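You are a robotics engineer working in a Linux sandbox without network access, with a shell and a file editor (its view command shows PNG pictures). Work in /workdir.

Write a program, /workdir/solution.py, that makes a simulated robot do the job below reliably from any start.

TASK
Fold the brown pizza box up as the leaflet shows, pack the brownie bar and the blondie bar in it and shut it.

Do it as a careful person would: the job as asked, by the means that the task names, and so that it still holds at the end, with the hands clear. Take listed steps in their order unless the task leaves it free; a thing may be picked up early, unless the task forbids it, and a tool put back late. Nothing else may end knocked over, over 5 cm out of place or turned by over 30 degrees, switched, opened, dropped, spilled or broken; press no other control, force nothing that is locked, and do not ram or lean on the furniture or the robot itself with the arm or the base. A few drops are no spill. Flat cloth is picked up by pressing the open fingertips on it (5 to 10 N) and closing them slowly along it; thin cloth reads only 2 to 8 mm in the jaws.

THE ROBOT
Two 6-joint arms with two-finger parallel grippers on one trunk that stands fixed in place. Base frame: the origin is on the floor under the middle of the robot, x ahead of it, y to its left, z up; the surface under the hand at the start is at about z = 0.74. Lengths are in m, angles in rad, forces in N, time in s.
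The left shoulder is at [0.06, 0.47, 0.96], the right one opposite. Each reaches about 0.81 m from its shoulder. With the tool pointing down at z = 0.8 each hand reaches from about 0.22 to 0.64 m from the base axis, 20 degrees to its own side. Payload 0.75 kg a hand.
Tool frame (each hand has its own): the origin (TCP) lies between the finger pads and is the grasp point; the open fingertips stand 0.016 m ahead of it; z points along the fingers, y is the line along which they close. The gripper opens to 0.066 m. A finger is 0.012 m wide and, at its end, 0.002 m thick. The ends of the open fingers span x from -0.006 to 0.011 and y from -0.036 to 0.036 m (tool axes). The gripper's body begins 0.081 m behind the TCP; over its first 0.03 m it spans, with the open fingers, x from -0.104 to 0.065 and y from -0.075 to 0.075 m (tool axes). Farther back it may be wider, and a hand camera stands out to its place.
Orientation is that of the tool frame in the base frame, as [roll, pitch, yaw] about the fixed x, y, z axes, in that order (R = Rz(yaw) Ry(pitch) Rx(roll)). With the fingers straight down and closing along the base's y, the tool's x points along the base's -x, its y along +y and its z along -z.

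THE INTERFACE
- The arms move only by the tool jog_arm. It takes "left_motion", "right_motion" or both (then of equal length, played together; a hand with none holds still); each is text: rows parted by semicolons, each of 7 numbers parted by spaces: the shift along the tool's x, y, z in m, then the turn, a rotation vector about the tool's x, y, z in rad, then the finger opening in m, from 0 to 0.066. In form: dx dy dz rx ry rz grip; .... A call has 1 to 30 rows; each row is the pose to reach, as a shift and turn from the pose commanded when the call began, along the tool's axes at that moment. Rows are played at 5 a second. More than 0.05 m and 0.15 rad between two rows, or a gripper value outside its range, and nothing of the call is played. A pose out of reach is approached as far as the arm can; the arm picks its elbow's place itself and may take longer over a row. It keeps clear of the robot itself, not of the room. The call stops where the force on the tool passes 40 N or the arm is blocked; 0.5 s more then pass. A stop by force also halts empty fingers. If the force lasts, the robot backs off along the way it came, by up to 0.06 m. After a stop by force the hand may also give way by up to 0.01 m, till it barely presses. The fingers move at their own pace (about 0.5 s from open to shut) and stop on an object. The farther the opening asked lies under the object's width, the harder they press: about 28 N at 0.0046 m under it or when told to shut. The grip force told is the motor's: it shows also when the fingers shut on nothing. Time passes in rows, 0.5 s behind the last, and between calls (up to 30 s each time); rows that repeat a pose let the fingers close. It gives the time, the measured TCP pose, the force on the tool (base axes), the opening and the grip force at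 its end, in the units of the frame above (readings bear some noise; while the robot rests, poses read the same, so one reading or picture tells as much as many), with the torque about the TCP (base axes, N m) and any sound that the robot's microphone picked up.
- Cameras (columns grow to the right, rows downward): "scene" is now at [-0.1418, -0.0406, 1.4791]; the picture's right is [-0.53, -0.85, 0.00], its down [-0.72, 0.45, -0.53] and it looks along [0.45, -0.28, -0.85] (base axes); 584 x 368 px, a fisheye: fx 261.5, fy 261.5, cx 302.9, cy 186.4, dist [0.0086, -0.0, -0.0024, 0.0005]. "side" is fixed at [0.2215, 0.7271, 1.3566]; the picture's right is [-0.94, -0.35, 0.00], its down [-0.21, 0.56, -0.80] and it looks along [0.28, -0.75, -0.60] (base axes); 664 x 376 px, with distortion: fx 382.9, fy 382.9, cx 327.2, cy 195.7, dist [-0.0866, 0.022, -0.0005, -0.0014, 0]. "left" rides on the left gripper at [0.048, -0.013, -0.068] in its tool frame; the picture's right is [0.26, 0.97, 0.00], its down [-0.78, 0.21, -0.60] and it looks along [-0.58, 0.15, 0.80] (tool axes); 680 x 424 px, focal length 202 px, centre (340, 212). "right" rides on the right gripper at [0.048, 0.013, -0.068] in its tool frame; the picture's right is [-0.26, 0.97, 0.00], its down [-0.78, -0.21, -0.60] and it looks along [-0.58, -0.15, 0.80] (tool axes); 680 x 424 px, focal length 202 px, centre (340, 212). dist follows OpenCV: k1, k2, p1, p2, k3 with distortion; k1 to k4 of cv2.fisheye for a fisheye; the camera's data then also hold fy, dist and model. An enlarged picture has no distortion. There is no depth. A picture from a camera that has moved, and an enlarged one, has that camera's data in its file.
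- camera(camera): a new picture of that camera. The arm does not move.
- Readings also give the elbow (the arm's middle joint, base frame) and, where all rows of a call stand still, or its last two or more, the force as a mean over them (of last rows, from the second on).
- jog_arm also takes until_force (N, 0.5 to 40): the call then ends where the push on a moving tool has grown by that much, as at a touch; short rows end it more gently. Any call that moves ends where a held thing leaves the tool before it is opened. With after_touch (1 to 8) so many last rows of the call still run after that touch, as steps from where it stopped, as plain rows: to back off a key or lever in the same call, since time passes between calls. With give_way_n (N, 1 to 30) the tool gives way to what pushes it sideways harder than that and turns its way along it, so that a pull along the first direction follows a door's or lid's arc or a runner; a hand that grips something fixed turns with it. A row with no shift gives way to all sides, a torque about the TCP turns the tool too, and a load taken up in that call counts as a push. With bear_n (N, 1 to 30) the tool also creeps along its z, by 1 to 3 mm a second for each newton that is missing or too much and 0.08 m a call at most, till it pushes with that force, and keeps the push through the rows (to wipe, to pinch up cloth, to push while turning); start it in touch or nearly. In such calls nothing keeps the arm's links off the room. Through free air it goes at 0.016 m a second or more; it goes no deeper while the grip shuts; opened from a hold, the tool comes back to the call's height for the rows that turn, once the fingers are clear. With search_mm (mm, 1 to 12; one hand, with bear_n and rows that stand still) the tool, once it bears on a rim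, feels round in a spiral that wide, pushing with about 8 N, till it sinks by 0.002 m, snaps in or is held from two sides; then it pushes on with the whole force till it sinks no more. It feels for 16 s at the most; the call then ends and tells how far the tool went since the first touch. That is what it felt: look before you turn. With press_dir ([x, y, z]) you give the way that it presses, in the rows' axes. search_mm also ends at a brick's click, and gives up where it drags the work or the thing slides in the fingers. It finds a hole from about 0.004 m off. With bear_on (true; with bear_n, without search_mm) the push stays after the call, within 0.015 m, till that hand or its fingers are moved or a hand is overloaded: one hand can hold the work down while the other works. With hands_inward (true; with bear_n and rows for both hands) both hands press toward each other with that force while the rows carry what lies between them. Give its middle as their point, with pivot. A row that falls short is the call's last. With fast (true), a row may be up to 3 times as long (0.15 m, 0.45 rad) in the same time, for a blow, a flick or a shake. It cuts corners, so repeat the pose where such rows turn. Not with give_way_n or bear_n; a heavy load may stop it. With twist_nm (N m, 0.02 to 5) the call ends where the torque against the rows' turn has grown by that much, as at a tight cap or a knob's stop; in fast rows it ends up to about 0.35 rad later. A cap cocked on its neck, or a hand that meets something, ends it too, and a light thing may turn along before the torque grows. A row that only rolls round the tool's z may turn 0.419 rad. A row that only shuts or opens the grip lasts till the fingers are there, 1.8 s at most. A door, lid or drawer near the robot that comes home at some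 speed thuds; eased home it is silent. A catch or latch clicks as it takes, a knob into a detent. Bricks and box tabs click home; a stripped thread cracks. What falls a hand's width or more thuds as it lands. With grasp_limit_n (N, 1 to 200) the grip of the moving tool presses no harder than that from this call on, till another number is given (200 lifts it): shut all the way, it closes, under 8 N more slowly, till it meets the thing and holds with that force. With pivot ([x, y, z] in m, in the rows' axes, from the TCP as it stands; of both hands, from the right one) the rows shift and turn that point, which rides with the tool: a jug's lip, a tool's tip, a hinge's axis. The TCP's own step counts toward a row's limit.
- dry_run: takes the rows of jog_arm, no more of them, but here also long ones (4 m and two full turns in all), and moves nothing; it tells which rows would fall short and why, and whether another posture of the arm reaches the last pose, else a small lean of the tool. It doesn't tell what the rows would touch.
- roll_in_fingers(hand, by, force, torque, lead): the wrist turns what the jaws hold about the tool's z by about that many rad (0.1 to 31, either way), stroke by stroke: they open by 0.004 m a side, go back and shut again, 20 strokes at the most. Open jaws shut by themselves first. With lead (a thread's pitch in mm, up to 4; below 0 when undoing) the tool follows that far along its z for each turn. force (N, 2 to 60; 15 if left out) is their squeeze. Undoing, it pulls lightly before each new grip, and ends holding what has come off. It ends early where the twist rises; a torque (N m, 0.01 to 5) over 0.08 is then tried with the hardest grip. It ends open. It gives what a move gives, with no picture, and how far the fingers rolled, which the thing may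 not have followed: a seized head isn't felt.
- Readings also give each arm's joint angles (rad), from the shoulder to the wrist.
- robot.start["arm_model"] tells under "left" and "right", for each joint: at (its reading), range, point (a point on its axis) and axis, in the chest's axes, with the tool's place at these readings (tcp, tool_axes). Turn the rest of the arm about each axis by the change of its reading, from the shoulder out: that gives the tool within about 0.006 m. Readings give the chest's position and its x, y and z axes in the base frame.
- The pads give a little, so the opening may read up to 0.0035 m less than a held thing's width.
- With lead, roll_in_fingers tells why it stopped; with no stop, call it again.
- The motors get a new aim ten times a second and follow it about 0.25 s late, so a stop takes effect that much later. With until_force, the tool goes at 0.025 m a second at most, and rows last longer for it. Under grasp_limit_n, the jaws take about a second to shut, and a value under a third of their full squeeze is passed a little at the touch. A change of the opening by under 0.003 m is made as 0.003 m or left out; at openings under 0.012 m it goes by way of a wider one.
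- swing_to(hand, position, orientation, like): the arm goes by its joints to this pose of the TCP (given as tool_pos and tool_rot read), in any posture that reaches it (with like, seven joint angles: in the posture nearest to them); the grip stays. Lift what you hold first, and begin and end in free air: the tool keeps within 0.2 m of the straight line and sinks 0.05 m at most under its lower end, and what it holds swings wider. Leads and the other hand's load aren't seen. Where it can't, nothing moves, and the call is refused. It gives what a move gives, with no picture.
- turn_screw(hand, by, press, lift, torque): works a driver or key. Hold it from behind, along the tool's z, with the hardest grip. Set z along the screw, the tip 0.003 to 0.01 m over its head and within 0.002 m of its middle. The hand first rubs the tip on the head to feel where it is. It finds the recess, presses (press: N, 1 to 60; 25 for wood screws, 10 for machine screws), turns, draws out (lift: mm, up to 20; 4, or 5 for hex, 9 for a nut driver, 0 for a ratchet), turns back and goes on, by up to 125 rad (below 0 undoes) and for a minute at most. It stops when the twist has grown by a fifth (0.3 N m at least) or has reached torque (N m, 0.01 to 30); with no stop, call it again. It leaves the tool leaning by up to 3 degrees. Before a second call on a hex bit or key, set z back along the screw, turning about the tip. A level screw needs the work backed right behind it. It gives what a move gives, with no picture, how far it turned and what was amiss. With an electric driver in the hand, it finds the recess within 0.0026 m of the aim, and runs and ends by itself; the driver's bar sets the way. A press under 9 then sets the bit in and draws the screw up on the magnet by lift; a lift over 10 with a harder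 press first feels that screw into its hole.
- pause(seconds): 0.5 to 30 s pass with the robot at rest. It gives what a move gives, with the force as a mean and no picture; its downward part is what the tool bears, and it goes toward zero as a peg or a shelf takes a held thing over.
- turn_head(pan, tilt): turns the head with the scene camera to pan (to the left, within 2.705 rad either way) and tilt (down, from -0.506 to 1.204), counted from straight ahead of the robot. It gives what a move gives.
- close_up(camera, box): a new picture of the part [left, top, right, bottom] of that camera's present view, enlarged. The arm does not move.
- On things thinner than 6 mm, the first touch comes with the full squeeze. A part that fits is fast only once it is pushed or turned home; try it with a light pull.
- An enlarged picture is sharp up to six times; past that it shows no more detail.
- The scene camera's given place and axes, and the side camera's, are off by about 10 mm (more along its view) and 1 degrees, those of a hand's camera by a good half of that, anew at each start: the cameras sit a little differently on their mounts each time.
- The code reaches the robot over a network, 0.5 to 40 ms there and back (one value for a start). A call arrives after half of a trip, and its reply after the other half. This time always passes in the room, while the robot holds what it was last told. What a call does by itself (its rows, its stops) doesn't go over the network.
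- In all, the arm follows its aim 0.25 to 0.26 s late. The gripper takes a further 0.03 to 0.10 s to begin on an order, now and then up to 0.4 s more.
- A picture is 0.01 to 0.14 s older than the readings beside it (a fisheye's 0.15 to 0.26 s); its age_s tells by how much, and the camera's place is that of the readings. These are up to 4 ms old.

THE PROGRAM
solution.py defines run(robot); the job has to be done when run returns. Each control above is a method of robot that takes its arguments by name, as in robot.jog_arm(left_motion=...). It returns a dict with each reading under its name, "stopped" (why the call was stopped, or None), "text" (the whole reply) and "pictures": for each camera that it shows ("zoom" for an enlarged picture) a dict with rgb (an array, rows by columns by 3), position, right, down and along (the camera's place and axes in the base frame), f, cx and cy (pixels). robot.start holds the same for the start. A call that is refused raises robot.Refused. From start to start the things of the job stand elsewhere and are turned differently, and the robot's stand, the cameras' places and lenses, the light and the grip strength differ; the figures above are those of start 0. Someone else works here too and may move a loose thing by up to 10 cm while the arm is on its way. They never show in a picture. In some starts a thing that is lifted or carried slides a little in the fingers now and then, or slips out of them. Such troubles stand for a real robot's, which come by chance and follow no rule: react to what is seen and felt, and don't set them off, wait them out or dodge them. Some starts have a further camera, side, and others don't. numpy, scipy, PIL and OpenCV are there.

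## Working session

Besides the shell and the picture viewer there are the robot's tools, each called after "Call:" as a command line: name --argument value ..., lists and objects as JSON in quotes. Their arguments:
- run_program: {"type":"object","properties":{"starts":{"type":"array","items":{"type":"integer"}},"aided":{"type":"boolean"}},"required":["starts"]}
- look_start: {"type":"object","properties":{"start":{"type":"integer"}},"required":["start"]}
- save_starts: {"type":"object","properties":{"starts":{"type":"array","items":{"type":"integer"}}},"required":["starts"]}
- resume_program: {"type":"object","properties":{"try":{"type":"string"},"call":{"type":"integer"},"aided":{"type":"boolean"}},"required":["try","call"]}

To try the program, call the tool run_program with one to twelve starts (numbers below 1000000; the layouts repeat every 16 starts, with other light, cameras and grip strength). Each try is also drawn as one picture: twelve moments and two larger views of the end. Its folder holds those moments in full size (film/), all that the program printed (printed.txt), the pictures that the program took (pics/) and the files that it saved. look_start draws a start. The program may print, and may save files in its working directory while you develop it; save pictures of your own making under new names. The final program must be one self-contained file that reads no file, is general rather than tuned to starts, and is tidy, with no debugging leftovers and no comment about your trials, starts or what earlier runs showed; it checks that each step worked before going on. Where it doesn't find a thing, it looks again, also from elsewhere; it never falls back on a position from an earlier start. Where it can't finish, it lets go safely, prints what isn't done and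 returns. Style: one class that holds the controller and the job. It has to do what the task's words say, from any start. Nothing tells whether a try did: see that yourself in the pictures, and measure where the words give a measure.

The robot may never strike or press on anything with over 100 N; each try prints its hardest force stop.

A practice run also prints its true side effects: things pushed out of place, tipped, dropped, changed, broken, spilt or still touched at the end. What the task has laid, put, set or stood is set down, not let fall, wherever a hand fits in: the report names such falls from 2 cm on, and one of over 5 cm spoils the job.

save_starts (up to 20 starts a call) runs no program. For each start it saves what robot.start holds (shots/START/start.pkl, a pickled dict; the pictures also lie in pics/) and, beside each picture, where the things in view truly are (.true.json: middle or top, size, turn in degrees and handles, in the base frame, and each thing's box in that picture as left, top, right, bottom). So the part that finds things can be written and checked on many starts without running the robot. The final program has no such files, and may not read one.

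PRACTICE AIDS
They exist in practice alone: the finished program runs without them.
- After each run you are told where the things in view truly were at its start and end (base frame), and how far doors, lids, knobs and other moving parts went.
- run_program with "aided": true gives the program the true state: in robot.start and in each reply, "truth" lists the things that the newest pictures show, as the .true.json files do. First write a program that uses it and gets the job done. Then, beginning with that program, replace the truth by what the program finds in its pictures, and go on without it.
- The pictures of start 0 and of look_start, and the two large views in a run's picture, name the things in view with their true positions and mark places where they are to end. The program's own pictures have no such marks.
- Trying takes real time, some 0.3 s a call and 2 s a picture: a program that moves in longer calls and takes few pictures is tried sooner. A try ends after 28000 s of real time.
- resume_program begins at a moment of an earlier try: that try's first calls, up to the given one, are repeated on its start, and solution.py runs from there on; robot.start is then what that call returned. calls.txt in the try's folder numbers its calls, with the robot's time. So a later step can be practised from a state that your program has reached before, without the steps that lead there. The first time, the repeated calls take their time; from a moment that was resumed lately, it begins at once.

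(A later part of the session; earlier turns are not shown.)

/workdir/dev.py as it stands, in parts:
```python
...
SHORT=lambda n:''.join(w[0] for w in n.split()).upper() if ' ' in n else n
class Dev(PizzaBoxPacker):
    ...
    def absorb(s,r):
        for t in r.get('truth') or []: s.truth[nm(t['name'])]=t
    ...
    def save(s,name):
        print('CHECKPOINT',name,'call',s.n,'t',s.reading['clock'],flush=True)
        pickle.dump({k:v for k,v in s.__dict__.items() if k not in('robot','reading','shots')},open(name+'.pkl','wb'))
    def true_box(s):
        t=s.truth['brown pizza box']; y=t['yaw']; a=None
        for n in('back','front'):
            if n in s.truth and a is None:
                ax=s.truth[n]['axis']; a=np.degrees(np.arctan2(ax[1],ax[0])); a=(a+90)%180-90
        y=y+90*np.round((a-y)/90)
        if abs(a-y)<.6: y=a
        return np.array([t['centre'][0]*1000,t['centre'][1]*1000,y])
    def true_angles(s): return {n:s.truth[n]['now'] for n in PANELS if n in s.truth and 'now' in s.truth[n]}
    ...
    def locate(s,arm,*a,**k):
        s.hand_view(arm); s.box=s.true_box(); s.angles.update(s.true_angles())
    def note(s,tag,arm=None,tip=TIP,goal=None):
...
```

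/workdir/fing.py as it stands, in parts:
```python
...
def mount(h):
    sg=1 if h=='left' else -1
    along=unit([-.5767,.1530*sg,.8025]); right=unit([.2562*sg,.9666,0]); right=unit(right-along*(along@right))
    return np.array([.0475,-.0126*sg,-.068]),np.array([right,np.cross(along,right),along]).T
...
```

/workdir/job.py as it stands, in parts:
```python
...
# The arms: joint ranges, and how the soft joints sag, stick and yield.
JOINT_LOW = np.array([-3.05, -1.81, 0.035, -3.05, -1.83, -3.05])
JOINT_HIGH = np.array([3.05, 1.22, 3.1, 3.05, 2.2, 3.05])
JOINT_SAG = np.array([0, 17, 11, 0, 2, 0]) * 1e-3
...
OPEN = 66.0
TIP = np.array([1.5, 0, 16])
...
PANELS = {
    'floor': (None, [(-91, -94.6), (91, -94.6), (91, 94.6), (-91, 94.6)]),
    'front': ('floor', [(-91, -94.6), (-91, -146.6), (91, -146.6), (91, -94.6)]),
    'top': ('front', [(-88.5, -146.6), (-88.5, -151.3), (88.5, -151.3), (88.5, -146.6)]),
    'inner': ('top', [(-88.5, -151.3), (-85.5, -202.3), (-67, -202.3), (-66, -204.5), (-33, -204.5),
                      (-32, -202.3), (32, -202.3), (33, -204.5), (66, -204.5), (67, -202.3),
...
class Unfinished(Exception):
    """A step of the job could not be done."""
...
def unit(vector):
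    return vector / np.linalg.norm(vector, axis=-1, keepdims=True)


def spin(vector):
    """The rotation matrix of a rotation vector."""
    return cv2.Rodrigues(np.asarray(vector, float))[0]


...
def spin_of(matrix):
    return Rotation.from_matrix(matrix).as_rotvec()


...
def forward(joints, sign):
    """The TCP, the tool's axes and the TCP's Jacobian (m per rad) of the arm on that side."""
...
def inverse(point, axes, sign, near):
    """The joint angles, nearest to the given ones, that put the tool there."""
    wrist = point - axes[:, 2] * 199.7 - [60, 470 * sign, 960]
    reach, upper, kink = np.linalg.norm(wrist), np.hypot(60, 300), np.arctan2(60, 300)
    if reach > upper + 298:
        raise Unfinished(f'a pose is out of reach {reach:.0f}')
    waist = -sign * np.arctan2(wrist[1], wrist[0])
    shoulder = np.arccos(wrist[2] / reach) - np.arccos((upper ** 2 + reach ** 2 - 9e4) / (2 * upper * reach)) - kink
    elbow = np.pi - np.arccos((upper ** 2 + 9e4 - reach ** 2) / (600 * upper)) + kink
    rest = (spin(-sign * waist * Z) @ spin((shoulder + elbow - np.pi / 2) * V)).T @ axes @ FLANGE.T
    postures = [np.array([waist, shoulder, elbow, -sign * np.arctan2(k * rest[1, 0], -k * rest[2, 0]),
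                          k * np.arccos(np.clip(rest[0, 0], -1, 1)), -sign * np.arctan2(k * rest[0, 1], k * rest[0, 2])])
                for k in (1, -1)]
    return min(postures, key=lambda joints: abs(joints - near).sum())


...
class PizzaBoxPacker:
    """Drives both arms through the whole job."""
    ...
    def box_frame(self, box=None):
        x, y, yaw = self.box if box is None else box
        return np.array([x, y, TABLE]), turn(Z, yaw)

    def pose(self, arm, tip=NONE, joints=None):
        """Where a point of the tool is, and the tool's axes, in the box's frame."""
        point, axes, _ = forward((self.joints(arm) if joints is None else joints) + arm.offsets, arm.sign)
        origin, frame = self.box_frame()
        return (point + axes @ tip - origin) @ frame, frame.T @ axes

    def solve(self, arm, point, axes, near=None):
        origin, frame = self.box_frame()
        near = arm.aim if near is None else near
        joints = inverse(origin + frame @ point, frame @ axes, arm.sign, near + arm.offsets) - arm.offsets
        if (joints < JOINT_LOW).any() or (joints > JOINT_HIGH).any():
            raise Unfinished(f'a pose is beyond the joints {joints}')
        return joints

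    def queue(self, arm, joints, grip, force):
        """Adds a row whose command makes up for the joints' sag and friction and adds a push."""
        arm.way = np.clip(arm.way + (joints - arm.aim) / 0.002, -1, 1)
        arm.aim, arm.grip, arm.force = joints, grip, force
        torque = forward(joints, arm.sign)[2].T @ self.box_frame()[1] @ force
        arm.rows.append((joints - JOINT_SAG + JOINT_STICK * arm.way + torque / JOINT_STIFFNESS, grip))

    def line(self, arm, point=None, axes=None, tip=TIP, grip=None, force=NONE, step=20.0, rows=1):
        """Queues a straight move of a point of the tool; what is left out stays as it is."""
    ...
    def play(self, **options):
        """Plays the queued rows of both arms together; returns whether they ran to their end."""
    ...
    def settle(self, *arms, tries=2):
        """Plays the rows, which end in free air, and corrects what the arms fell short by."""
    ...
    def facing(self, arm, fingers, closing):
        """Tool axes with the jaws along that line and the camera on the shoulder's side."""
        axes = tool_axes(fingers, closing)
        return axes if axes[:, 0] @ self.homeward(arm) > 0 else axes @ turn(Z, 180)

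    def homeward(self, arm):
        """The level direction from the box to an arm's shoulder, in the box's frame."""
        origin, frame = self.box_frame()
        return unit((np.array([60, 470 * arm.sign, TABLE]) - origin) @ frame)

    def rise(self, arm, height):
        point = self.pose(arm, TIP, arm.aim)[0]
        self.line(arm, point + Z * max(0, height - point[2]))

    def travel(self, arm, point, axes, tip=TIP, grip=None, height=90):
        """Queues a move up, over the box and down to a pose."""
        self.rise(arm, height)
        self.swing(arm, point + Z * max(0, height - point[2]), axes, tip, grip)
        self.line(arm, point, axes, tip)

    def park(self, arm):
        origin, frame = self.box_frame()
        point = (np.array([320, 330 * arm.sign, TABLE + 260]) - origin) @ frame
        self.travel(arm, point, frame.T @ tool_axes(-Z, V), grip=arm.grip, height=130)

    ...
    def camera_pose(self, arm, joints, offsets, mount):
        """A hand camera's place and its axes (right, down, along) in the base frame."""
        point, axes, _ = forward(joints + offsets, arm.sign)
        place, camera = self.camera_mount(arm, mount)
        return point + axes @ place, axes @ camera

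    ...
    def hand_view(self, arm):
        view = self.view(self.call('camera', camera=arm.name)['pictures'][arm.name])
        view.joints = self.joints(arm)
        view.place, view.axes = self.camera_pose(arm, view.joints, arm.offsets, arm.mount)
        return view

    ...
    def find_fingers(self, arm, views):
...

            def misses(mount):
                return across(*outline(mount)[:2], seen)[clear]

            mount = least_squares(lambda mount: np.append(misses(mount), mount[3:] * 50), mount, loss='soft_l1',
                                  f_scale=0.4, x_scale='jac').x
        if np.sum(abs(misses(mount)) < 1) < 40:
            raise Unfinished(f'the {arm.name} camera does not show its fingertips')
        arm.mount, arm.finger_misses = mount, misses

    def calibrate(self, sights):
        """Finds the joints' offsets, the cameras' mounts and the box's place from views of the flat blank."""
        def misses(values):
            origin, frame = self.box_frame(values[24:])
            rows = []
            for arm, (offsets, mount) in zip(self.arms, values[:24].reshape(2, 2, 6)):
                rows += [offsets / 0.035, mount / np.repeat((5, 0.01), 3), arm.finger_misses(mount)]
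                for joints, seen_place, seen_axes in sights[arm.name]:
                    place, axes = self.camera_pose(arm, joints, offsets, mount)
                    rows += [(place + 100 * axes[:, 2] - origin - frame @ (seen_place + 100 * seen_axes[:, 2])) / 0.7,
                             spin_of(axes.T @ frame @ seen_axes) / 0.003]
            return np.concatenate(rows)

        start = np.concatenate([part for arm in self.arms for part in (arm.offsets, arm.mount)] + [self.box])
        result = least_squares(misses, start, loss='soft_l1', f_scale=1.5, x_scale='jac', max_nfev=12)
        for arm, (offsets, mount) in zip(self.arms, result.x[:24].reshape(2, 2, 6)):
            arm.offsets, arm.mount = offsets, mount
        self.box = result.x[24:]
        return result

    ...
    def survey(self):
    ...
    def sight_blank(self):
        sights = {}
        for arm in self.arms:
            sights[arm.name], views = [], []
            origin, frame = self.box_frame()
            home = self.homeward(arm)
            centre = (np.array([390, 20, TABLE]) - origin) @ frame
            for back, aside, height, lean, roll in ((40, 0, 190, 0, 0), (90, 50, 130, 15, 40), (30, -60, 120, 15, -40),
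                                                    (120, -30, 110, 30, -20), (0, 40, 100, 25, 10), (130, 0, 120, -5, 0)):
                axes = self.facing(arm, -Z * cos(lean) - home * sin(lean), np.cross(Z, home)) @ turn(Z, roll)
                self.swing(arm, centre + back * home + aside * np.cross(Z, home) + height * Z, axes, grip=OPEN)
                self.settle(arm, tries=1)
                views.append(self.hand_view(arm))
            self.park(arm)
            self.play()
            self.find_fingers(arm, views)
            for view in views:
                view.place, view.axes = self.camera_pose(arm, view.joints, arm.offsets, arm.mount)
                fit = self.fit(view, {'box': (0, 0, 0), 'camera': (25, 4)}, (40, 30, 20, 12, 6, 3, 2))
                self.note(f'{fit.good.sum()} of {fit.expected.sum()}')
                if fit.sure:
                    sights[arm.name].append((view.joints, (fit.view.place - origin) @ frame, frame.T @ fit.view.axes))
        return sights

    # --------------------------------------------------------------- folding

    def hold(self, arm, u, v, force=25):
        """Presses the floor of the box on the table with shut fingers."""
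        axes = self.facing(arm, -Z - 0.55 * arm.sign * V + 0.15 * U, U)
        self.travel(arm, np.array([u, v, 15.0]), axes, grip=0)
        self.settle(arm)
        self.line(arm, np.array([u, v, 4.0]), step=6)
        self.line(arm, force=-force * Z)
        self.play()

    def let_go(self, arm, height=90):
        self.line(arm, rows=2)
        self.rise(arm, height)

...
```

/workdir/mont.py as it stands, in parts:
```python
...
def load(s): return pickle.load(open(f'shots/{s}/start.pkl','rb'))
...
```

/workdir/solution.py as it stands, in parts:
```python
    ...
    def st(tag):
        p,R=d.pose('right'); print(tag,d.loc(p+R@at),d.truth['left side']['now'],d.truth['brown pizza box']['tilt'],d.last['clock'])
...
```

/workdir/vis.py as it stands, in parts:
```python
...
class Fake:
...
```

```bash
cd /workdir && cat dev.py vis.py t4.py mock.py geo.py mont.py tile.py; ls runs
```

```text
"""dev harness: truth, checkpoints"""
import pickle,sys,time,os,traceback
from job import *
np.set_printoptions(precision=1,suppress=True,linewidth=220)
def nm(n):
    n=n.replace('brown pizza box ','').replace('left','near').replace('right','far').replace('lid wing','wing').replace('lid flap','flap')
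    return {'front wall':'front','wall top':'top','inner wall':'inner','back wall':'back'}.get(n,n)
SHORT=lambda n:''.join(w[0] for w in n.split()).upper() if ' ' in n else n
class Dev(PizzaBoxPacker):
    TRUTH=True
    def __init__(s,robot,state=None):
        s.n=0; s.truth={}; s.shots=[]; s.shown={}
        super().__init__(robot); s.absorb(robot.start)
        if state:
            s.__dict__.update(pickle.load(open('/workdir/runs/'+state+'.pkl','rb'))); s.shown={}; s.absorb(robot.start)
    def absorb(s,r):
        for t in r.get('truth') or []: s.truth[nm(t['name'])]=t
    def call(s,control,**a):
        s.n+=1; r=super().call(control,**a); s.absorb(r)
        if r.get('stopped'): print('STOPPED',r['stopped'])
        if r.get('sound'): print('SOUND',r['sound'])
        if control=='jog_arm' and ('short' in r.get('text','') or 'clear' in r.get('text','')): print('TEXT',r['text'][:300])
        return r
    def save(s,name):
        print('CHECKPOINT',name,'call',s.n,'t',s.reading['clock'],flush=True)
        pickle.dump({k:v for k,v in s.__dict__.items() if k not in('robot','reading','shots')},open(name+'.pkl','wb'))
    def true_box(s):
        t=s.truth['brown pizza box']; y=t['yaw']; a=None
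        for n in('back','front'):
            if n in s.truth and a is None:
                ax=s.truth[n]['axis']; a=np.degrees(np.arctan2(ax[1],ax[0])); a=(a+90)%180-90
        y=y+90*np.round((a-y)/90)
        if abs(a-y)<.6: y=a
        return np.array([t['centre'][0]*1000,t['centre'][1]*1000,y])
    def true_angles(s): return {n:s.truth[n]['now'] for n in PANELS if n in s.truth and 'now' in s.truth[n]}
    def hand_view(s,arm):
        v=super().hand_view(arm)
        if s.truth:
            w=SimpleNamespace(**v.__dict__); w.rgb=v.rgb.astype(np.uint8)
            pickle.dump(dict(view=w,arm=arm.name,box=s.true_box(),angles=s.true_angles(),est=s.box.copy(),est_angles=dict(s.angles),truth=dict(s.truth),offsets=arm.offsets,mount=arm.mount),open(f'view{s.n:03d}.pkl','wb'))
        return v
    def locate(s,arm,*a,**k):
        s.hand_view(arm); s.box=s.true_box(); s.angles.update(s.true_angles())
    def note(s,tag,arm=None,tip=TIP,goal=None):
        o=[tag]
        if arm is not None:
            p=s.pose(arm,tip)[0]; o+=[p] if goal is None else ['err',p-goal]
        if s.truth:
            A=s.true_angles(); o.append(' '.join(f'{SHORT(k)}={v:.0f}' for k,v in A.items() if abs(v-s.shown.get(k,0))>1.5))
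            s.shown.update({k:v for k,v in A.items() if abs(v-s.shown.get(k,0))>1.5})
            d=s.true_box()-s.box
            if abs(d).max()>1.4: o+=['BOX',d]
            if s.truth['brown pizza box'].get('tilt'): o+=['TILT',s.truth['brown pizza box']['tilt']]
        print(*o,flush=True)
from dev import *
from tile import tile
import glob
class Fake:
    def __init__(s,n=8): s.start=pickle.load(open(f'/workdir/shots/{n}/start.pkl','rb'))
def draw(J,view,box,angles,reach=2,k=2):
    im=cv2.resize(view.rgb.astype(np.uint8)[:,:,::-1],None,fx=k,fy=k,interpolation=cv2.INTER_CUBIC)
    e=J.match_edges(view,box,angles,reach); A,S=panel_poses(box,angles)
    P=project(view,np.einsum('nij,nj->ni',A[e.panel],e.place)+S[e.panel])
    for p,q in zip(P,e.seen):
        if np.isfinite(p).all(): cv2.circle(im,tuple(int(x) for x in p*k),1,(255,0,0) if np.linalg.norm(p-q)<1.2 else (0,0,255),-1)
    return im
from vis import *
from geo import truth,frame
ims=[]
for n in range(16):
    J=PizzaBoxPacker(Fake(n)); P=J.robot.start['pictures']; t=time.time()
    J.box=J.find_blank(J.view(P['scene'])); c,B=frame(truth(n)); t1=time.time()-t
    v=J.view(P['left']); t=time.time(); f=J.fit(v,{'box':(0,0,0),'camera':(25,4)},(40,30,20,12,6,3,2))
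    print(n,J.box-[c[0]*1000,c[1]*1000,np.degrees(np.arctan2(B[1,0],B[0,0]))],'%.1f %.1f'%(t1,time.time()-t),f.good.sum(),f.expected.sum(),f.sure,f.view.place-v.place)
    if n<4: ims.append(draw(J,f.view,f.box,f.angles)[:600,200:1200])
tile(ims,cols=2,w=900,h=540)
import sys,pickle,runpy,json,glob
from lib1 import *
class Mock:
    class Refused(Exception): pass
    def __init__(s,n):
        s.start=pickle.load(open(f'/workdir/shots/{n}/start.pkl','rb'))
        s.start['truth']=[t for f in glob.glob(f'/workdir/shots/{n}/pics/*.true.json') for t in json.load(open(f))['things']]
        s.st=dict(s.start); s.t=0
    def jog_arm(s,**k):
        st=dict(s.st)
        for h in HS:
            if h+'_motion' not in k: continue
            p=np.array(st[h+'_tool_pos']);R=Rot.from_euler('xyz',st[h+'_tool_rot']).as_matrix(); q=np.array(st[h+'_joint angles'])[IDX]; pr=np.zeros(7)
            rows=k[h+'_motion'].split(';')
            for row in rows:
                x=np.array(row.split(),float)
                assert np.linalg.norm(x[:3]-pr[:3])<.05 and np.linalg.norm(lg(rv(pr[3:6]).T@rv(x[3:6])))<.15,'row too long'
                pr=x; P,Q=p+R@x[:3],R@rv(x[3:6]); q2=ik(P*1000,Q,SG[h],q)
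                if abs(q2-q).max()>.35: print('FAST JOINT',h,q2-q)
                q=q2
            st[h+'_tool_pos']=P; st[h+'_tool_rot']=Rot.from_matrix(Q).as_euler('xyz'); st[h+'_joint angles']=np.insert(q,2,0); st[h+'_grip_width']=x[6]
        s.t+=len(rows)*.2+.5; s.st=st; return st
    def __getattr__(s,n):
        def f(**k):
            s.t+=k.get('seconds',0); return s.st
        return f
if __name__=='__main__':
    import io,contextlib,os
    m=Mock(int(sys.argv[1])); f=io.StringIO(); os.chdir('/workdir/tmp')
    try:
        with contextlib.redirect_stdout(f): runpy.run_path('/workdir/solution.py')['run'](m)
    finally: print([l for l in f.getvalue().split('\n') if 'FAST' in l or 'WARN' in l][:8],'time',m.t)
import json,glob,numpy as np
from collections import defaultdict
def truth(s):
    T={}
    for f in glob.glob(f'/workdir/shots/{s}/pics/*.true.json'):
        for t in json.load(open(f))['things']: T[t['name'].replace('brown pizza box ','')]=t
    return T
def frame(T):
    c=np.array(T['brown pizza box']['centre']); l=np.array(T['lid']['centre']); i=np.array(T['inner wall']['centre'])
    v=(l-i); v[2]=0; v/=np.linalg.norm(v); u=np.array([v[1],-v[0],0])
    return c,np.array([u,v,[0,0,1]]).T
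if __name__=='__main__':
  A=defaultdict(list)
  for s in range(16):
    T=truth(s); c,R=frame(T)
    for n,t in T.items():
        if 'moves' in t:
            A[n].append(np.r_[(np.array(t['centre'])-c)@R,(np.array(t['pivot'])-c)@R,np.array(t['axis'])@R/1000,((np.array(t['handles'][0])-c)@R if 'handles' in t else [0,0,0]),np.array(t['shut_open'])/1000])
  np.set_printoptions(precision=1,suppress=True,linewidth=200)
  for n,a in A.items(): print(f'{n:18s}',len(a),np.mean(a,0)*1000, np.std(a,0).max()*1000)
import pickle, numpy as np, cv2, sys
def load(s): return pickle.load(open(f'shots/{s}/start.pkl','rb'))
if __name__=='__main__':
    for cam in ['scene','left','right']:
      for part in range(2):
        ims=[]
        for s in range(8*part,8*part+8):
            im=load(s)['pictures'][cam]['rgb'][:,:,::-1].copy()
            im=cv2.resize(im,(640,400))
            cv2.putText(im,str(s),(10,30),0,1,(0,0,255),2)
            ims.append(im)
        ims.append(ims[0]*0)
        M=np.vstack([np.hstack(ims[i*3:i*3+3]) for i in range(3)])
        cv2.imwrite(f'tmp/m_{cam}{part}.png',M)
    for s in range(16):
        d=load(s)
        print(s,list(d['pictures']),d['left_tool_pos'],d['right_tool_pos'],d['head pan, tilt'],d['chest position'],d['pictures']['scene']['position'],d['pictures']['scene']['f'], d['pictures']['left']['f'], d['pictures']['left']['rgb'].shape)
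import sys,cv2,numpy as np,os
def tile(files,out='tmp/a.png',cols=3,w=640,h=None):
    ims=[]
    for f in files:
        im=cv2.imread(f) if isinstance(f,str) else f
        hh=h or int(w*0.62)
        k=min(w/im.shape[1],hh/im.shape[0])
        im=cv2.resize(im,None,fx=k,fy=k,interpolation=cv2.INTER_AREA if k<1 else cv2.INTER_CUBIC)
        c=np.zeros((hh,w,3),np.uint8); c[:min(hh,im.shape[0]),:min(w,im.shape[1])]=im[:hh,:w]
        if isinstance(f,str): cv2.putText(c,os.path.basename(f)[:-4],(4,16),0,.55,(0,0,255),2)
        ims.append(c)
    while len(ims)%cols: ims.append(ims[0]*0)
    cv2.imwrite(out,np.vstack([np.hstack(ims[i:i+cols]) for i in range(0,len(ims),cols)]))
if __name__=='__main__':
    tile(sys.argv[3:],cols=int(sys.argv[1]),w=int(sys.argv[2]))
002_start0
003_start0
004_start8
005_start8
006_start8
007_start8
008_start8
009_start8
010_start8
011_start8
012_start8
013_start8
014_start8
015_start8
016_start8
017_start8
```

```bash
cd /workdir && python3 - <<'E'
s=open('job.py').read()
s=s.replace("""    reach, upper, kink = np.linalg.norm(wrist), np.hypot(60, 300), np.arctan2(60, 300)
    if reach > upper + 298:
        raise Unfinished(f'a pose is out of reach {reach:.0f}')
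    waist = -sign * np.arctan2(wrist[1], wrist[0])
    shoulder = np.arccos(wrist[2] / reach) - np.arccos((upper ** 2 + reach ** 2 - 9e4) / (2 * upper * reach)) - kink
""","""    upper, kink = np.hypot(60, 300), np.arctan2(60, 300)
    reach = np.clip(np.linalg.norm(wrist), 50, upper + 299.99)
    waist = -sign * np.arctan2(wrist[1], wrist[0])
    shoulder = np.arccos(unit(wrist)[2]) - np.arccos((upper ** 2 + reach ** 2 - 9e4) / (2 * upper * reach)) - kink
""")
s=s.replace("raise Unfinished(f'a pose is beyond the joints {joints}')","raise Unfinished(f'a pose is out of reach {arm.name} {point} {joints}')")
s=s.replace("JOINT_LOW = np.array([-3.05, -1.81, 0.035,","JOINT_LOW = np.array([-3.05, -1.81, 0.36,")
open('job.py','w').write(s)
E
python3 - <<'E'
import sys; sys.path.insert(0,'/workdir')
import os; os.chdir('/workdir')
from vis import *
for n in range(16):
    r=Fake(n); J=PizzaBoxPacker(r)
    print(n,[np.round(a.aim,2).tolist() for a in J.arms],[np.round(np.delete(r.start[a.name+'_joint angles'],2)-a.aim,3).tolist() for a in J.arms][0])
print(r.start['arm_model']['left'])
E
```

```text
0 [[0.99, 0.71, 0.74, 0.0, 1.72, 0.99], [0.44, -0.29, 1.82, 0.0, 1.62, 0.44]] [0.001, 0.004, -0.007, 0.0, 0.003, 0.001]
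1 [[1.01, 0.9, 0.32, 0.0, 1.94, 1.0], [0.21, -0.14, 1.75, -0.0, 1.55, 0.21]] [-0.0, 0.0, 0.002, 0.0, -0.002, 0.0]
2 [[1.16, 0.87, 0.59, 0.0, 1.71, 1.15], [0.3, -0.38, 2.11, -0.0, 1.43, 0.29]] [-0.0, 0.004, -0.008, 0.0, 0.003, -0.001]
3 [[0.71, 0.14, 1.63, 0.0, 1.39, 0.71], [0.75, 0.31, 1.48, 0.0, 1.38, 0.75]] [-0.002, 0.002, -0.002, -0.0, 0.002, -0.004]
4 [[1.14, 0.77, 0.77, -0.0, 1.62, 1.14], [0.52, -0.22, 2.1, 0.0, 1.29, 0.52]] [0.0, 0.001, -0.003, 0.0, 0.0, -0.0]
5 [[1.01, 0.79, 0.61, -0.0, 1.76, 1.0], [0.21, -0.1, 1.97, -0.0, 1.3, 0.21]] [-0.001, 0.001, -0.002, 0.0, 0.001, 0.0]
6 [[1.02, 0.89, 0.45, 0.0, 1.82, 1.01], [0.49, 0.06, 1.62, -0.0, 1.48, 0.49]] [-0.0, 0.003, -0.007, 0.001, 0.003, -0.001]
7 [[0.99, 0.68, 0.8, 0.0, 1.69, 0.98], [0.36, 0.19, 1.6, -0.0, 1.37, 0.35]] [0.001, 0.001, -0.004, -0.0, 0.002, 0.0]
8 [[1.09, 0.53, 0.87, 0.0, 1.76, 1.09], [0.29, 0.22, 1.47, 0.0, 1.47, 0.29]] [-0.0, 0.002, -0.004, 0.0, 0.003, -0.002]
9 [[0.56, 0.0, 1.82, 0.0, 1.34, 0.55], [0.94, 0.44, 1.22, 0.0, 1.51, 0.93]] [0.0, 0.002, -0.001, 0.001, 0.0, -0.001]
10 [[1.01, 0.78, 0.65, 0.0, 1.74, 1.0], [0.17, -0.14, 1.78, 0.0, 1.51, 0.17]] [-0.0, 0.002, -0.004, -0.001, 0.002, -0.002]
11 [[1.13, 0.69, 0.92, 0.0, 1.55, 1.12], [0.44, -0.2, 2.02, 0.0, 1.34, 0.43]] [-0.001, 0.001, -0.003, -0.0, 0.001, -0.0]
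12 [[1.1, 0.6, 0.72, -0.0, 1.84, 1.1], [0.18, 0.15, 1.5, 0.0, 1.51, 0.18]] [-0.0, 0.001, -0.003, 0.002, 0.001, -0.001]
13 [[1.12, 0.64, 1.01, 0.0, 1.52, 1.11], [0.41, -0.03, 1.6, 0.0, 1.59, 0.41]] [0.001, 0.001, -0.001, 0.0, 0.0, -0.0]
14 [[0.54, 0.09, 1.75, 0.0, 1.32, 0.54], [0.98, 0.64, 0.84, 0.0, 1.68, 0.97]] [0.0, 0.002, -0.002, -0.001, 0.001, -0.002]
15 [[1.1, 0.64, 0.61, 0.0, 1.92, 1.1], [0.38, 0.1, 1.43, -0.0, 1.63, 0.38]] [-0.001, 0.003, -0.002, -0.0, 0.0, -0.0]
{'at': [1.10392, 0.64507, 0.0, 0.60406, 0.00087, 1.91585, 1.09729], 'range': [[-3.05433, 3.05433], [-1.81514, 1.22173], [0.0, 0.0], [0.03491, 3.10669], [-3.05433, 3.05433], [-1.8326, 2.19911], [-3.05433, 3.05433]], 'point': [[0.06, 0.47, -0.0481], [0.06, 0.47, 0.0], [0.06, 0.47, 0.0], [0.1626, 0.2665, 0.2039], [0.248, 0.097, 0.2672], [0.2907, 0.0123, 0.2988], [0.2896, 0.0145, 0.1941]], 'axis': [[0.0, 0.0, -1.0], [0.893, 0.4502, 0.0], [0.0, 0.0, 0.0], [0.893, 0.4502, 0.0], [-0.4271, 0.8471, -0.3162], [0.8931, 0.4499, -0.0008], [0.0112, -0.0206, 0.9997]], 'slides': [False, False, False, False, False, False, False], 'tcp': [0.2886, 0.0164, 0.0991], 'tool_axes': [[-0.9999, 0.0059, 0.0106], [0.0061, 0.9998, 0.0205], [-0.0104, 0.0206, -0.9997]]}
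```

```bash
cd /workdir && python3 - <<'E'
s=open('job.py').read()
s=s.replace("-1.81, 0.36,","-1.81, 0.33,")
s=s.replace("""        point = self.pose(arm, TIP, arm.aim)[0]
        self.line(arm, point + Z * max(0, height - point[2]))
""","""        point = self.pose(arm, TIP, arm.aim)[0]
        if point[2] < height:
            self.line(arm, point + Z * (height - point[2]))
""")
open('job.py','w').write(s)
E
cat > mock.py <<'E'
"""kinematic dry run of solution.py: python3 mock.py START [STATE]"""
import sys,pickle,runpy,json,glob
from job import *
class Mock:
    mock=True
    class Refused(Exception): pass
    def __init__(s,n):
        s.start=pickle.load(open(f'/workdir/shots/{n%16}/start.pkl','rb'))
        s.start['truth']=[t for f in glob.glob(f'/workdir/shots/{n%16}/pics/*.true.json') for t in json.load(open(f))['things']]
        s.st=dict(s.start); s.t=0; s.cmd={}; s.calls=0
    def put(s,h,q,g=None):
        sg=1 if h=='left' else -1
        s.cmd[h]=q; P,Q,_=forward(q+JOINT_SAG,sg); s.st=dict(s.st)
        s.st[h+'_tool_pos']=P/1000; s.st[h+'_tool_rot']=Rotation.from_matrix(Q).as_euler('xyz'); s.st[h+'_joint angles']=np.insert(q+JOINT_SAG,2,0)
        if g is not None: s.st[h+'_grip_width']=g
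    def jog_arm(s,**k):
        s.calls+=1
        for h,sg in(('left',1),('right',-1)):
            if h+'_motion' not in k: continue
            q=s.cmd.get(h,np.delete(s.st[h+'_joint angles'],2)-JOINT_SAG); p,R,_=forward(q,sg); pr=np.zeros(7)
            rows=k[h+'_motion'].split(';')
            for row in rows:
                x=np.array(row.split(),float)
                assert np.linalg.norm(x[:3]-pr[:3])<.05 and np.linalg.norm(spin_of(spin(pr[3:6]).T@spin(x[3:6])))<.15,'row too long'
                pr=x; P,Q=p+R@x[:3]*1000,R@spin(x[3:6]); q2=inverse(P,Q,sg,q)
                if abs(q2-q).max()>.3: print('FAST JOINT',h,np.round(q2-q,2),s.calls)
                if abs(q2[4])<.25 or q2[2]<.4: print('WARN posture',h,np.round(q2,2),s.calls)
                q=q2
            s.put(h,q,x[6])
        s.t+=len(rows)*.2+.5; s.st['clock']=s.t; s.st['stopped']=None; return s.st
    def __getattr__(s,n):
        def f(**k):
            s.t+=k.get('seconds',0); s.calls+=1; return s.st
        return f
if __name__=='__main__':
    import io,contextlib,os
    m=Mock(int(sys.argv[1])); f=io.StringIO(); os.chdir('/workdir/tmp')
    try:
        with contextlib.redirect_stdout(f): runpy.run_path('/workdir/solution.py')['run'](m)
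    finally: print(*[l for l in f.getvalue().split('\n') if 'FAST' in l or 'WARN' in l][:6],'time %.0f calls %d'%(m.t,m.calls),sep='\n')
E
python3 t4.py
```

```text
0 [ -3.  -17.    0.7] 0.3 0.3 411 443 True [ -7.6 -22.4  -5. ]
1 [14.  -2.  -0.1] 0.3 0.3 567 580 True [20.3  0.2 -8.5]
2 [ 5.   3.  -0.3] 0.3 0.3 483 492 True [ 6.9  6.7 12.3]
3 [ 6. -7. -0.] 0.3 0.2 314 321 True [  4.5 -16.4   1. ]
4 [  5. -19.  -1.] 0.3 0.3 408 517 True [ -2.5 -15.1   7.9]
5 [16.  17.  -0.2] 0.3 0.3 434 487 True [14.8 14.6 -7.1]
6 [-23.   -5.   -1.7] 0.3 0.3 374 509 True [-27.4  -3.    8.5]
7 [36.  -3.  -0.4] 0.3 0.3 472 488 True [34.3  5.  -0. ]
8 [5.  4.  0.5] 0.3 0.3 502 542 True [3.2 3.9 8.9]
9 [-20.  -19.    0.9] 0.3 0.3 338 357 True [-23.3 -12.1  19.4]
10 [ 3.  14.  -0.9] 0.3 0.3 376 383 True [ 7.4 18.2  4. ]
11 [22.  -2.  -1.9] 0.3 0.3 410 447 True [19.5 -1.9  3.6]
12 [0.  9.  0.4] 0.3 0.3 506 589 True [-2.7  6.4  8.2]
13 [4.  5.  0.3] 0.3 0.3 474 493 True [ 2.  -0.4 -1.4]
14 [-18.   -6.    0.7] 0.3 0.2 206 223 True [-15.    0.3  -1.3]
15 [-17.  -18.    1.7] 0.3 0.3 470 526 True [-15.9 -28.5  -4. ]
```

```bash
cd /workdir && python3 - <<'E'
s=open('job.py').read()
s=s.replace("""    # --------------------------------------------------------------- folding
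""","""    def locate(self, arm, box=(6, 6, 2), **folds):
        view = self.hand_view(arm)
        spreads = {'box': box, 'camera': (1, 0.3), **{name.replace('_', ' '): spread for name, spread in folds.items()}}
        fit = self.fit(view, spreads, (16, 10, 6, 3, 2))
        self.note_fit(view, fit)
        if fit.sure:
            self.box, self.angles = fit.box, fit.angles
        return fit

    def look(self, arm, height=130, **spreads):
        home = self.homeward(arm)
        self.travel(arm, 50 * home + height * Z, self.facing(arm, -Z - 0.15 * home, np.cross(Z, home)), grip=OPEN)
        self.settle(arm, tries=1)
        return self.locate(arm, **spreads)

    def drag(self, goal):
        for arm, v in zip(self.arms, (130, -130)):
            self.hold(arm, 0, v, force=6)
        start, holds = self.box, [self.pose(arm, TIP, arm.aim) for arm in self.arms]
        steps = int(max(np.linalg.norm(goal[:2] - start[:2]) / 6, abs(goal[2] - start[2]) / 1.5)) + 1
        for part in np.arange(1, steps + 1) / steps:
            self.box = start + (goal - start) * part
            for arm, (point, axes) in zip(self.arms, holds):
                way = unit(point - self.pose(arm, TIP, arm.aim)[0])
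                self.queue(arm, self.solve(arm, point - axes @ TIP, axes), 0, 2.5 * way - 6 * Z)
        for arm in self.arms:
            self.let_go(arm)
        self.park(self.right)
        self.look(self.left, box=(15, 15, 5))

    # --------------------------------------------------------------- folding
""")
open('job.py','w').write(s)
s=open('dev.py').read()
s=s.replace("""    def locate(s,arm,*a,**k):
        s.hand_view(arm); s.box=s.true_box(); s.angles.update(s.true_angles())
""","""    def fit(s,view,spreads,reaches):
        if s.mock: return SimpleNamespace(view=view,box=s.box,angles=s.angles,good=np.ones(len(PANELS))*20,expected=np.ones(len(PANELS))*20,sure=True,doubt={k:1 for k in PANELS})
        return super().fit(view,spreads,reaches)
    def find_fingers(s,*a):
        if not s.mock: super().find_fingers(*a)
    def pry(s,*a,**k): return super().pry(*a,**k) or s.mock
    def note_fit(s,view,fit):
        o=[f'  fit#{s.n} {fit.good.sum():.0f}/{fit.expected.sum():.0f}','' if fit.sure else 'UNSURE','dbox',fit.box-s.box,'dcam',fit.view.place-view.place]
        if s.truth:
            A=s.true_angles(); o+=['true-fit',s.true_box()-fit.box,' '.join(f'{SHORT(k)}:{fit.angles[k]:.0f}/{A[k]:.0f}' for k in A if abs(fit.angles[k]-A[k])>2.5 or abs(fit.angles[k]-s.angles[k])>1)]
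        print(*o,flush=True)
""")
s=s.replace("s.n=0; s.truth={}","s.mock=getattr(robot,'mock',False); s.n=0; s.truth={}")
s=s.replace("""s.shown={}; s.absorb(robot.start)
""","""s.shown={}; s.absorb(robot.start); s.mock=getattr(robot,'mock',False)
            if s.mock:
                for a in s.arms: robot.put(a.name,a.sent)
                s.reading=robot.st
            s.n0=s.n
""")
s=s.replace("if abs(d).max()>1.4: o+=['BOX',d]","if abs(d-s.d).max()>1.0: o+=['BOX',d]; s.d=d")
s=s.replace("    TRUTH=True\n","    d=np.zeros(3)\n")
open('dev.py','w').write(s)
E
cat > solution.py <<'E'
import sys; sys.path.insert(0,'/workdir')
from dev import *
def run(robot):
    J=Dev(robot)
    J.survey(); J.note('survey')
    sights=J.sight_blank()
    if not J.mock:
        r=J.calibrate(sights); J.note('calibrated')
        for a in J.arms: print(np.degrees(a.offsets),a.mount[:3],np.degrees(a.mount[3:]))
        print(r.cost); pickle.dump((sights,),open('sights.pkl','wb'))
        origin,frame=J.box_frame()
        for a in J.arms:
            for q,p,A in sights[a.name]:
                P,B=J.camera_pose(a,q,a.offsets,a.mount)
                print(a.name,(P+100*B[:,2]-origin)@frame-p-100*A[:,2],np.degrees(spin_of(B.T@frame@A)))
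    J.save('cal')
    J.drag(np.array([np.clip(J.box[0],400,420),0,0.])); J.note('dragged')
    J.park(J.left); J.play()
    J.save('dragged')
E
python3 mock.py 0; python3 mock.py 4
```

```text
WARN posture left [ 1.   0.4  2.  -0.2  0.2  0.1] 31
WARN posture left [ 1.   0.4  2.  -0.3  0.2  0.2] 31
WARN posture left [ 1.   0.5  2.  -0.4  0.1  0.3] 31
WARN posture left [ 1.   0.5  2.  -0.6  0.1  0.5] 31
WARN posture left [ 1.   0.5  2.  -0.6  0.1  0.5] 31
WARN posture left [ 1.   0.5  2.  -0.7  0.1  0.5] 32
time 72 calls 41
WARN posture right [ 0.8  0.1  2.3  0.4  0.2 -0.7] 34
WARN posture right [ 0.8  0.1  2.3  0.4  0.2 -0.8] 34
WARN posture right [ 0.8  0.2  2.3  0.7  0.1 -1. ] 34
FAST JOINT right [ 0.   0.1  0.   0.6 -0.  -0.6] 34
WARN posture right [ 0.8  0.3  2.3  1.3  0.1 -1.6] 34
FAST JOINT right [ 0.   0.1  0.   0.9  0.  -0.9] 34
time 57 calls 35Traceback (most recent call last):
  File "/workdir/mock.py", line 39, in <module>
    with contextlib.redirect_stdout(f): runpy.run_path('/workdir/solution.py')['run'](m)
                                        ~~~~~~~~~~~~~~~~~~~~~~~~~~~~~~~~~~~~~~~~~~~~~^^^
  File "/workdir/solution.py", line 17, in run
    J.drag(np.array([np.clip(J.box[0],400,420),0,0.])); J.note('dragged')
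    ~~~~~~^^^^^^^^^^^^^^^^^^^^^^^^^^^^^^^^^^^^^^^^^^^^
  File "/workdir/job.py", line 595, in drag
    self.hold(arm, 0, v, force=6)
    ~~~~~~~~~^^^^^^^^^^^^^^^^^^^^
  File "/workdir/job.py", line 615, in hold
    self.line(arm, np.array([u, v, 4.0]), step=6)
    ~~~~~~~~~^^^^^^^^^^^^^^^^^^^^^^^^^^^^^^^^^^^^
  File "/workdir/job.py", line 274, in line
    self.queue(arm, self.solve(arm, start + shift * part - now @ tip, now), start_grip + widen * part,
                    ~~~~~~~~~~^^^^^^^^^^^^^^^^^^^^^^^^^^^^^^^^^^^^^^^^^^^^
  File "/workdir/job.py", line 253, in solve
    raise Unfinished(f'a pose is out of reach {arm.name} {point} {joints}')
job.Unfinished: a pose is out of reach right [  -0.9 -136.8   23.4] [ 0.8  0.4  2.4  2.7  0.2 -3.1]
```

```bash
cd /workdir && python3 - <<'E'
s=open('job.py').read()
s=s.replace("""    def hold(self, arm, u, v, force=25):""","""    def hold(self, arm, u, v, force=25, lean=0.55):""")
s=s.replace("-Z - 0.55 * arm.sign * V + 0.15 * U, U)","-Z - lean * (arm.sign * V - 0.27 * U), U)")
s=s.replace("self.hold(arm, 0, v, force=6)","self.hold(arm, 0, v, force=6, lean=0.1)")
open('job.py','w').write(s)
E
python3 mock.py 0; python3 mock.py 4
```

```text
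time 70 calls 40
time 70 calls 40
```

Call:
run_program --starts '[0,4]' --aided true

```text
start 0: the program crashed; ended at 45 s after 30 calls; force stops 0; side effects: none; picture: runs/018_start0/film.png
truly, at the start (base frame, m): brown pizza box middle [0.379, -0.023, 0.741], turned 23.0 degrees; brownie bar middle [0.297, -0.291, 0.75], turned 17.0 degrees; brown pizza box inside top [0.379, -0.022, 0.742], turned 23.0 degrees; blondie bar middle [0.534, -0.29, 0.75], turned 3.0 degrees; brown pizza box back wall middle [0.331, 0.088, 0.741], turned to -0.0 degrees (shut 90.0, open 0.0); brown pizza box left side middle [0.272, -0.069, 0.741], turned to 0.0 degrees (shut 90.0, open 0.0); brown pizza box left back ear middle [0.225, 0.041, 0.741], turned to 0.0 degrees (shut 90.0, open 0.0); brown pizza box right side middle [0.487, 0.023, 0.741], turned to 0.0 degrees (shut 90.0, open 0.0); brown pizza box right back ear middle [0.439, 0.133, 0.741], turned to 0.0 degrees (shut 90.0, open 0.0); brown pizza box front wall middle [0.427, -0.134, 0.741], turned to -0.0 degrees (shut 90.0, open 0.0); brown pizza box lid middle [0.285, 0.195, 0.741], turned to 0.0 degrees (shut 90.0, open 0.0); brown pizza box wall top middle [0.438, -0.16, 0.741], turned to -0.0 degrees (shut 90.0, open 0.0); brown pizza box left front ear middle [0.32, -0.181, 0.741], turned to -0.0 degrees (shut 90.0, open 0.0); brown pizza box right front ear middle [0.534, -0.088, 0.741], turned to -0.0 degrees (shut 90.0, open 0.0); brown pizza box left lid wing middle [0.184, 0.156, 0.741], turned to 0.0 degrees (shut 90.0, open 0.0); brown pizza box inner wall middle [0.449, -0.186, 0.741], turned to -0.0 degrees (shut 90.0, open 0.0)
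truly, at the end (base frame, m): brown pizza box middle [0.379, -0.023, 0.741], turned 23.0 degrees; brownie bar middle [0.297, -0.291, 0.75], turned 17.0 degrees; brown pizza box inside top [0.379, -0.022, 0.742], turned 23.0 degrees; blondie bar middle [0.534, -0.29, 0.75], turned 3.0 degrees; brown pizza box lid flap middle [0.241, 0.299, 0.741], turned to 0.0 degrees (shut 90.0, open 0.0); brown pizza box right lid wing middle [0.383, 0.242, 0.741], turned to 0.0 degrees (shut 90.0, open 0.0); brown pizza box lid middle [0.285, 0.195, 0.741], turned to 0.0 degrees (shut 90.0, open 0.0); brown pizza box left front ear middle [0.32, -0.181, 0.741], turned to -0.0 degrees (shut 90.0, open 0.0); brown pizza box inner wall middle [0.449, -0.186, 0.741], turned to -0.0 degrees (shut 90.0, open 0.0); brown pizza box wall top middle [0.438, -0.16, 0.741], turned to -0.0 degrees (shut 90.0, open 0.0); brown pizza box front wall middle [0.427, -0.134, 0.741], turned to -0.0 degrees (shut 90.0, open 0.0); brown pizza box left lid wing middle [0.184, 0.156, 0.741], turned to 0.0 degrees (shut 90.0, open 0.0); brown pizza box right back ear middle [0.439, 0.133, 0.741], turned to 0.0 degrees (shut 90.0, open 0.0); brown pizza box back wall middle [0.331, 0.088, 0.741], turned to -0.0 degrees (shut 90.0, open 0.0); brown pizza box left side middle [0.272, -0.069, 0.741], turned to 0.0 degrees (shut 90.0, open 0.0); brown pizza box left back ear middle [0.225, 0.041, 0.741], turned to 0.0 degrees (shut 90.0, open 0.0)
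truly, parts that move: brown pizza box back wall turns from 90 (shut) to 0 (open) degrees: -0 at the start, -0 to -0 on the way, -0 at the end; brown pizza box left side turns from 90 (shut) to 0 (open) degrees: 0 at the start, 0 to 0 on the way, 0 at the end; brown pizza box left back ear turns from 90 (shut) to 0 (open) degrees: 0 at the start, 0 to 0 on the way, 0 at the end; brown pizza box right side turns from 90 (shut) to 0 (open) degrees: 0 at the start, 0 to 0 on the way, 0 at the end; brown pizza box right back ear turns from 90 (shut) to 0 (open) degrees: 0 at the start, 0 to 0 on the way, 0 at the end; brown pizza box front wall turns from 90 (shut) to 0 (open) degrees: -0 at the start, -0 to -0 on the way, -0 at the end; brown pizza box lid turns from 90 (shut) to 0 (open) degrees: 0 at the start, 0 to 0 on the way, 0 at the end; brown pizza box wall top turns from 90 (shut) to 0 (open) degrees: -0 at the start, -0 to -0 on the way, -0 at the end
survey  BOX [-13.   13.   -0.5]
300.0 of 300.0 
300.0 of 300.0 
300.0 of 300.0 
300.0 of 300.0 
300.0 of 300.0 
300.0 of 300.0 
300.0 of 300.0 
300.0 of 300.0 
300.0 of 300.0 
300.0 of 300.0 
300.0 of 300.0 
300.0 of 300.0 
CHECKPOINT cal call 30 t 44.9
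Traceback (most recent call last):
  File "solution.py", line 16, in run
    J.save('cal')
    ~~~~~~^^^^^^^
  File "/workdir/dev.py", line 30, in save
    pickle.dump({k:v for k,v in s.__dict__.items() if k not in('robot','reading','shots')},open(name+'.pkl','wb'))
    ~~~~~~~~~~~^^^^^^^^^^^^^^^^^^^^^^^^^^^^^^^^^^^^^^^^^^^^^^^^^^^^^^^^^^^^^^^^^^^^^^^^^^^^^^^^^^^^^^^^^^^^^^^^^^^
AttributeError: Can't get local object 'Robot.__getattr__.<locals>.call'

start 4: the program crashed; ended at 46 s after 30 calls; force stops 0; side effects: none; picture: runs/018_start4/film.png
truly, at the start (base frame, m): brown pizza box middle [0.343, -0.025, 0.741], turned -17.0 degrees; brownie bar middle [0.293, -0.313, 0.75], turned 20.0 degrees; brown pizza box inside top [0.343, -0.024, 0.742], turned -17.0 degrees; blondie bar middle [0.483, -0.318, 0.75], turned -19.0 degrees; brown pizza box left side middle [0.231, 0.009, 0.741], turned to 0.0 degrees (shut 90.0, open 0.0); brown pizza box front wall middle [0.308, -0.14, 0.741], turned to -0.0 degrees (shut 90.0, open 0.0); brown pizza box left front ear middle [0.196, -0.107, 0.741], turned to -0.0 degrees (shut 90.0, open 0.0); brown pizza box wall top middle [0.3, -0.168, 0.741], turned to -0.0 degrees (shut 90.0, open 0.0); brown pizza box back wall middle [0.378, 0.091, 0.741], turned to -0.0 degrees (shut 90.0, open 0.0); brown pizza box left back ear middle [0.266, 0.124, 0.741], turned to 0.0 degrees (shut 90.0, open 0.0); brown pizza box inner wall middle [0.291, -0.194, 0.741], turned to -0.0 degrees (shut 90.0, open 0.0); brown pizza box right side middle [0.455, -0.059, 0.741], turned to 0.0 degrees (shut 90.0, open 0.0); brown pizza box right front ear middle [0.419, -0.175, 0.741], turned to -0.0 degrees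 (shut 90.0, open 0.0); brown pizza box right back ear middle [0.489, 0.056, 0.741], turned to 0.0 degrees (shut 90.0, open 0.0); brown pizza box lid middle [0.412, 0.203, 0.741], turned to 0.0 degrees (shut 90.0, open 0.0); brown pizza box left lid wing middle [0.309, 0.238, 0.741], turned to 0.0 degrees (shut 90.0, open 0.0)
truly, at the end (base frame, m): brown pizza box middle [0.343, -0.025, 0.741], turned -17.0 degrees; brownie bar middle [0.293, -0.313, 0.75], turned 20.0 degrees; brown pizza box inside top [0.343, -0.024, 0.742], turned -17.0 degrees; blondie bar middle [0.483, -0.318, 0.75], turned -19.0 degrees; brown pizza box left lid wing middle [0.309, 0.238, 0.741], turned to 0.0 degrees (shut 90.0, open 0.0); brown pizza box lid flap middle [0.444, 0.311, 0.741], turned to 0.0 degrees (shut 90.0, open 0.0); brown pizza box inner wall middle [0.291, -0.194, 0.741], turned to -0.0 degrees (shut 90.0, open 0.0); brown pizza box lid middle [0.412, 0.203, 0.741], turned to 0.0 degrees (shut 90.0, open 0.0); brown pizza box wall top middle [0.3, -0.168, 0.741], turned to -0.0 degrees (shut 90.0, open 0.0); brown pizza box right front ear middle [0.419, -0.175, 0.741], turned to -0.0 degrees (shut 90.0, open 0.0); brown pizza box front wall middle [0.308, -0.14, 0.741], turned to -0.0 degrees (shut 90.0, open 0.0); brown pizza box left back ear middle [0.266, 0.124, 0.741], turned to 0.0 degrees (shut 90.0, open 0.0); brown pizza box back wall middle [0.378, 0.091, 0.741], turned to -0.0 degrees (shut 90.0, open 0.0); brown pizza box right lid wing middle [0.516, 0.175, 0.741], turned to 0.0 degrees (shut 90.0, open 0.0); brown pizza box left front ear middle [0.196, -0.107, 0.741], turned to -0.0 degrees (shut 90.0, open 0.0); brown pizza box right side middle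 [0.455, -0.059, 0.741], turned to 0.0 degrees (shut 90.0, open 0.0)
truly, parts that move: brown pizza box left side turns from 90 (shut) to 0 (open) degrees: 0 at the start, 0 to 0 on the way, 0 at the end; brown pizza box front wall turns from 90 (shut) to 0 (open) degrees: -0 at the start, -0 to -0 on the way, -0 at the end; brown pizza box left front ear turns from 90 (shut) to 0 (open) degrees: -0 at the start, -0 to -0 on the way, -0 at the end; brown pizza box wall top turns from 90 (shut) to 0 (open) degrees: -0 at the start, -0 to -0 on the way, -0 at the end; brown pizza box back wall turns from 90 (shut) to 0 (open) degrees: -0 at the start, -0 to -0 on the way, -0 at the end; brown pizza box left back ear turns from 90 (shut) to 0 (open) degrees: 0 at the start, 0 to 0 on the way, 0 at the end; brown pizza box inner wall turns from 90 (shut) to 0 (open) degrees: -0 at the start, -0 to -0 on the way, -0 at the end; brown pizza box right side turns from 90 (shut) to 0 (open) degrees: 0 at the start, 0 to 0 on the way, 0 at the end
survey  BOX [-13.   11.    1.2]
300.0 of 300.0 
300.0 of 300.0 
300.0 of 300.0 
300.0 of 300.0 
300.0 of 300.0 
300.0 of 300.0 
300.0 of 300.0 
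300.0 of 300.0 
300.0 of 300.0 
300.0 of 300.0 
300.0 of 300.0 
300.0 of 300.0 
CHECKPOINT cal call 30 t 45.9
Traceback (most recent call last):
  File "solution.py", line 16, in run
    J.save('cal')
    ~~~~~~^^^^^^^
  File "/workdir/dev.py", line 30, in save
    pickle.dump({k:v for k,v in s.__dict__.items() if k not in('robot','reading','shots')},open(name+'.pkl','wb'))
    ~~~~~~~~~~~^^^^^^^^^^^^^^^^^^^^^^^^^^^^^^^^^^^^^^^^^^^^^^^^^^^^^^^^^^^^^^^^^^^^^^^^^^^^^^^^^^^^^^^^^^^^^^^^^^^
AttributeError: Can't get local object 'Robot.__getattr__.<locals>.call'
```

```bash
cd /workdir && python3 - <<'E'
s=open('dev.py').read()
s=s.replace("getattr(robot,'mock',False)","(type(robot).__name__=='Mock')")
s=s.replace("        if not s.mock: super().find_fingers(*a)","        if not s.mock: return super().find_fingers(*a)")
open('dev.py','w').write(s)
s=open('job.py').read()
s=s.replace("        arm.mount, arm.finger_misses = mount, misses\n","        arm.mount = mount\n        return misses\n")
s=s.replace("def calibrate(self, sights):","def calibrate(self, sights, fingers):")
s=s.replace("arm.finger_misses(mount)]","fingers[arm.name](mount)]")
s=s.replace("        sights = {}\n","        sights, fingers = {}, {}\n")
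s=s.replace("            self.find_fingers(arm, views)\n","            fingers[arm.name] = self.find_fingers(arm, views)\n")
s=s.replace("        return sights\n","        return sights, fingers\n")
open('job.py','w').write(s)
s=open('solution.py').read()
s=s.replace("sights=J.sight_blank()","sights,fingers=J.sight_blank()").replace("J.calibrate(sights)","J.calibrate(sights,fingers)")
open('solution.py','w').write(s)
E
python3 mock.py 0
```

```text
time 70 calls 40
```

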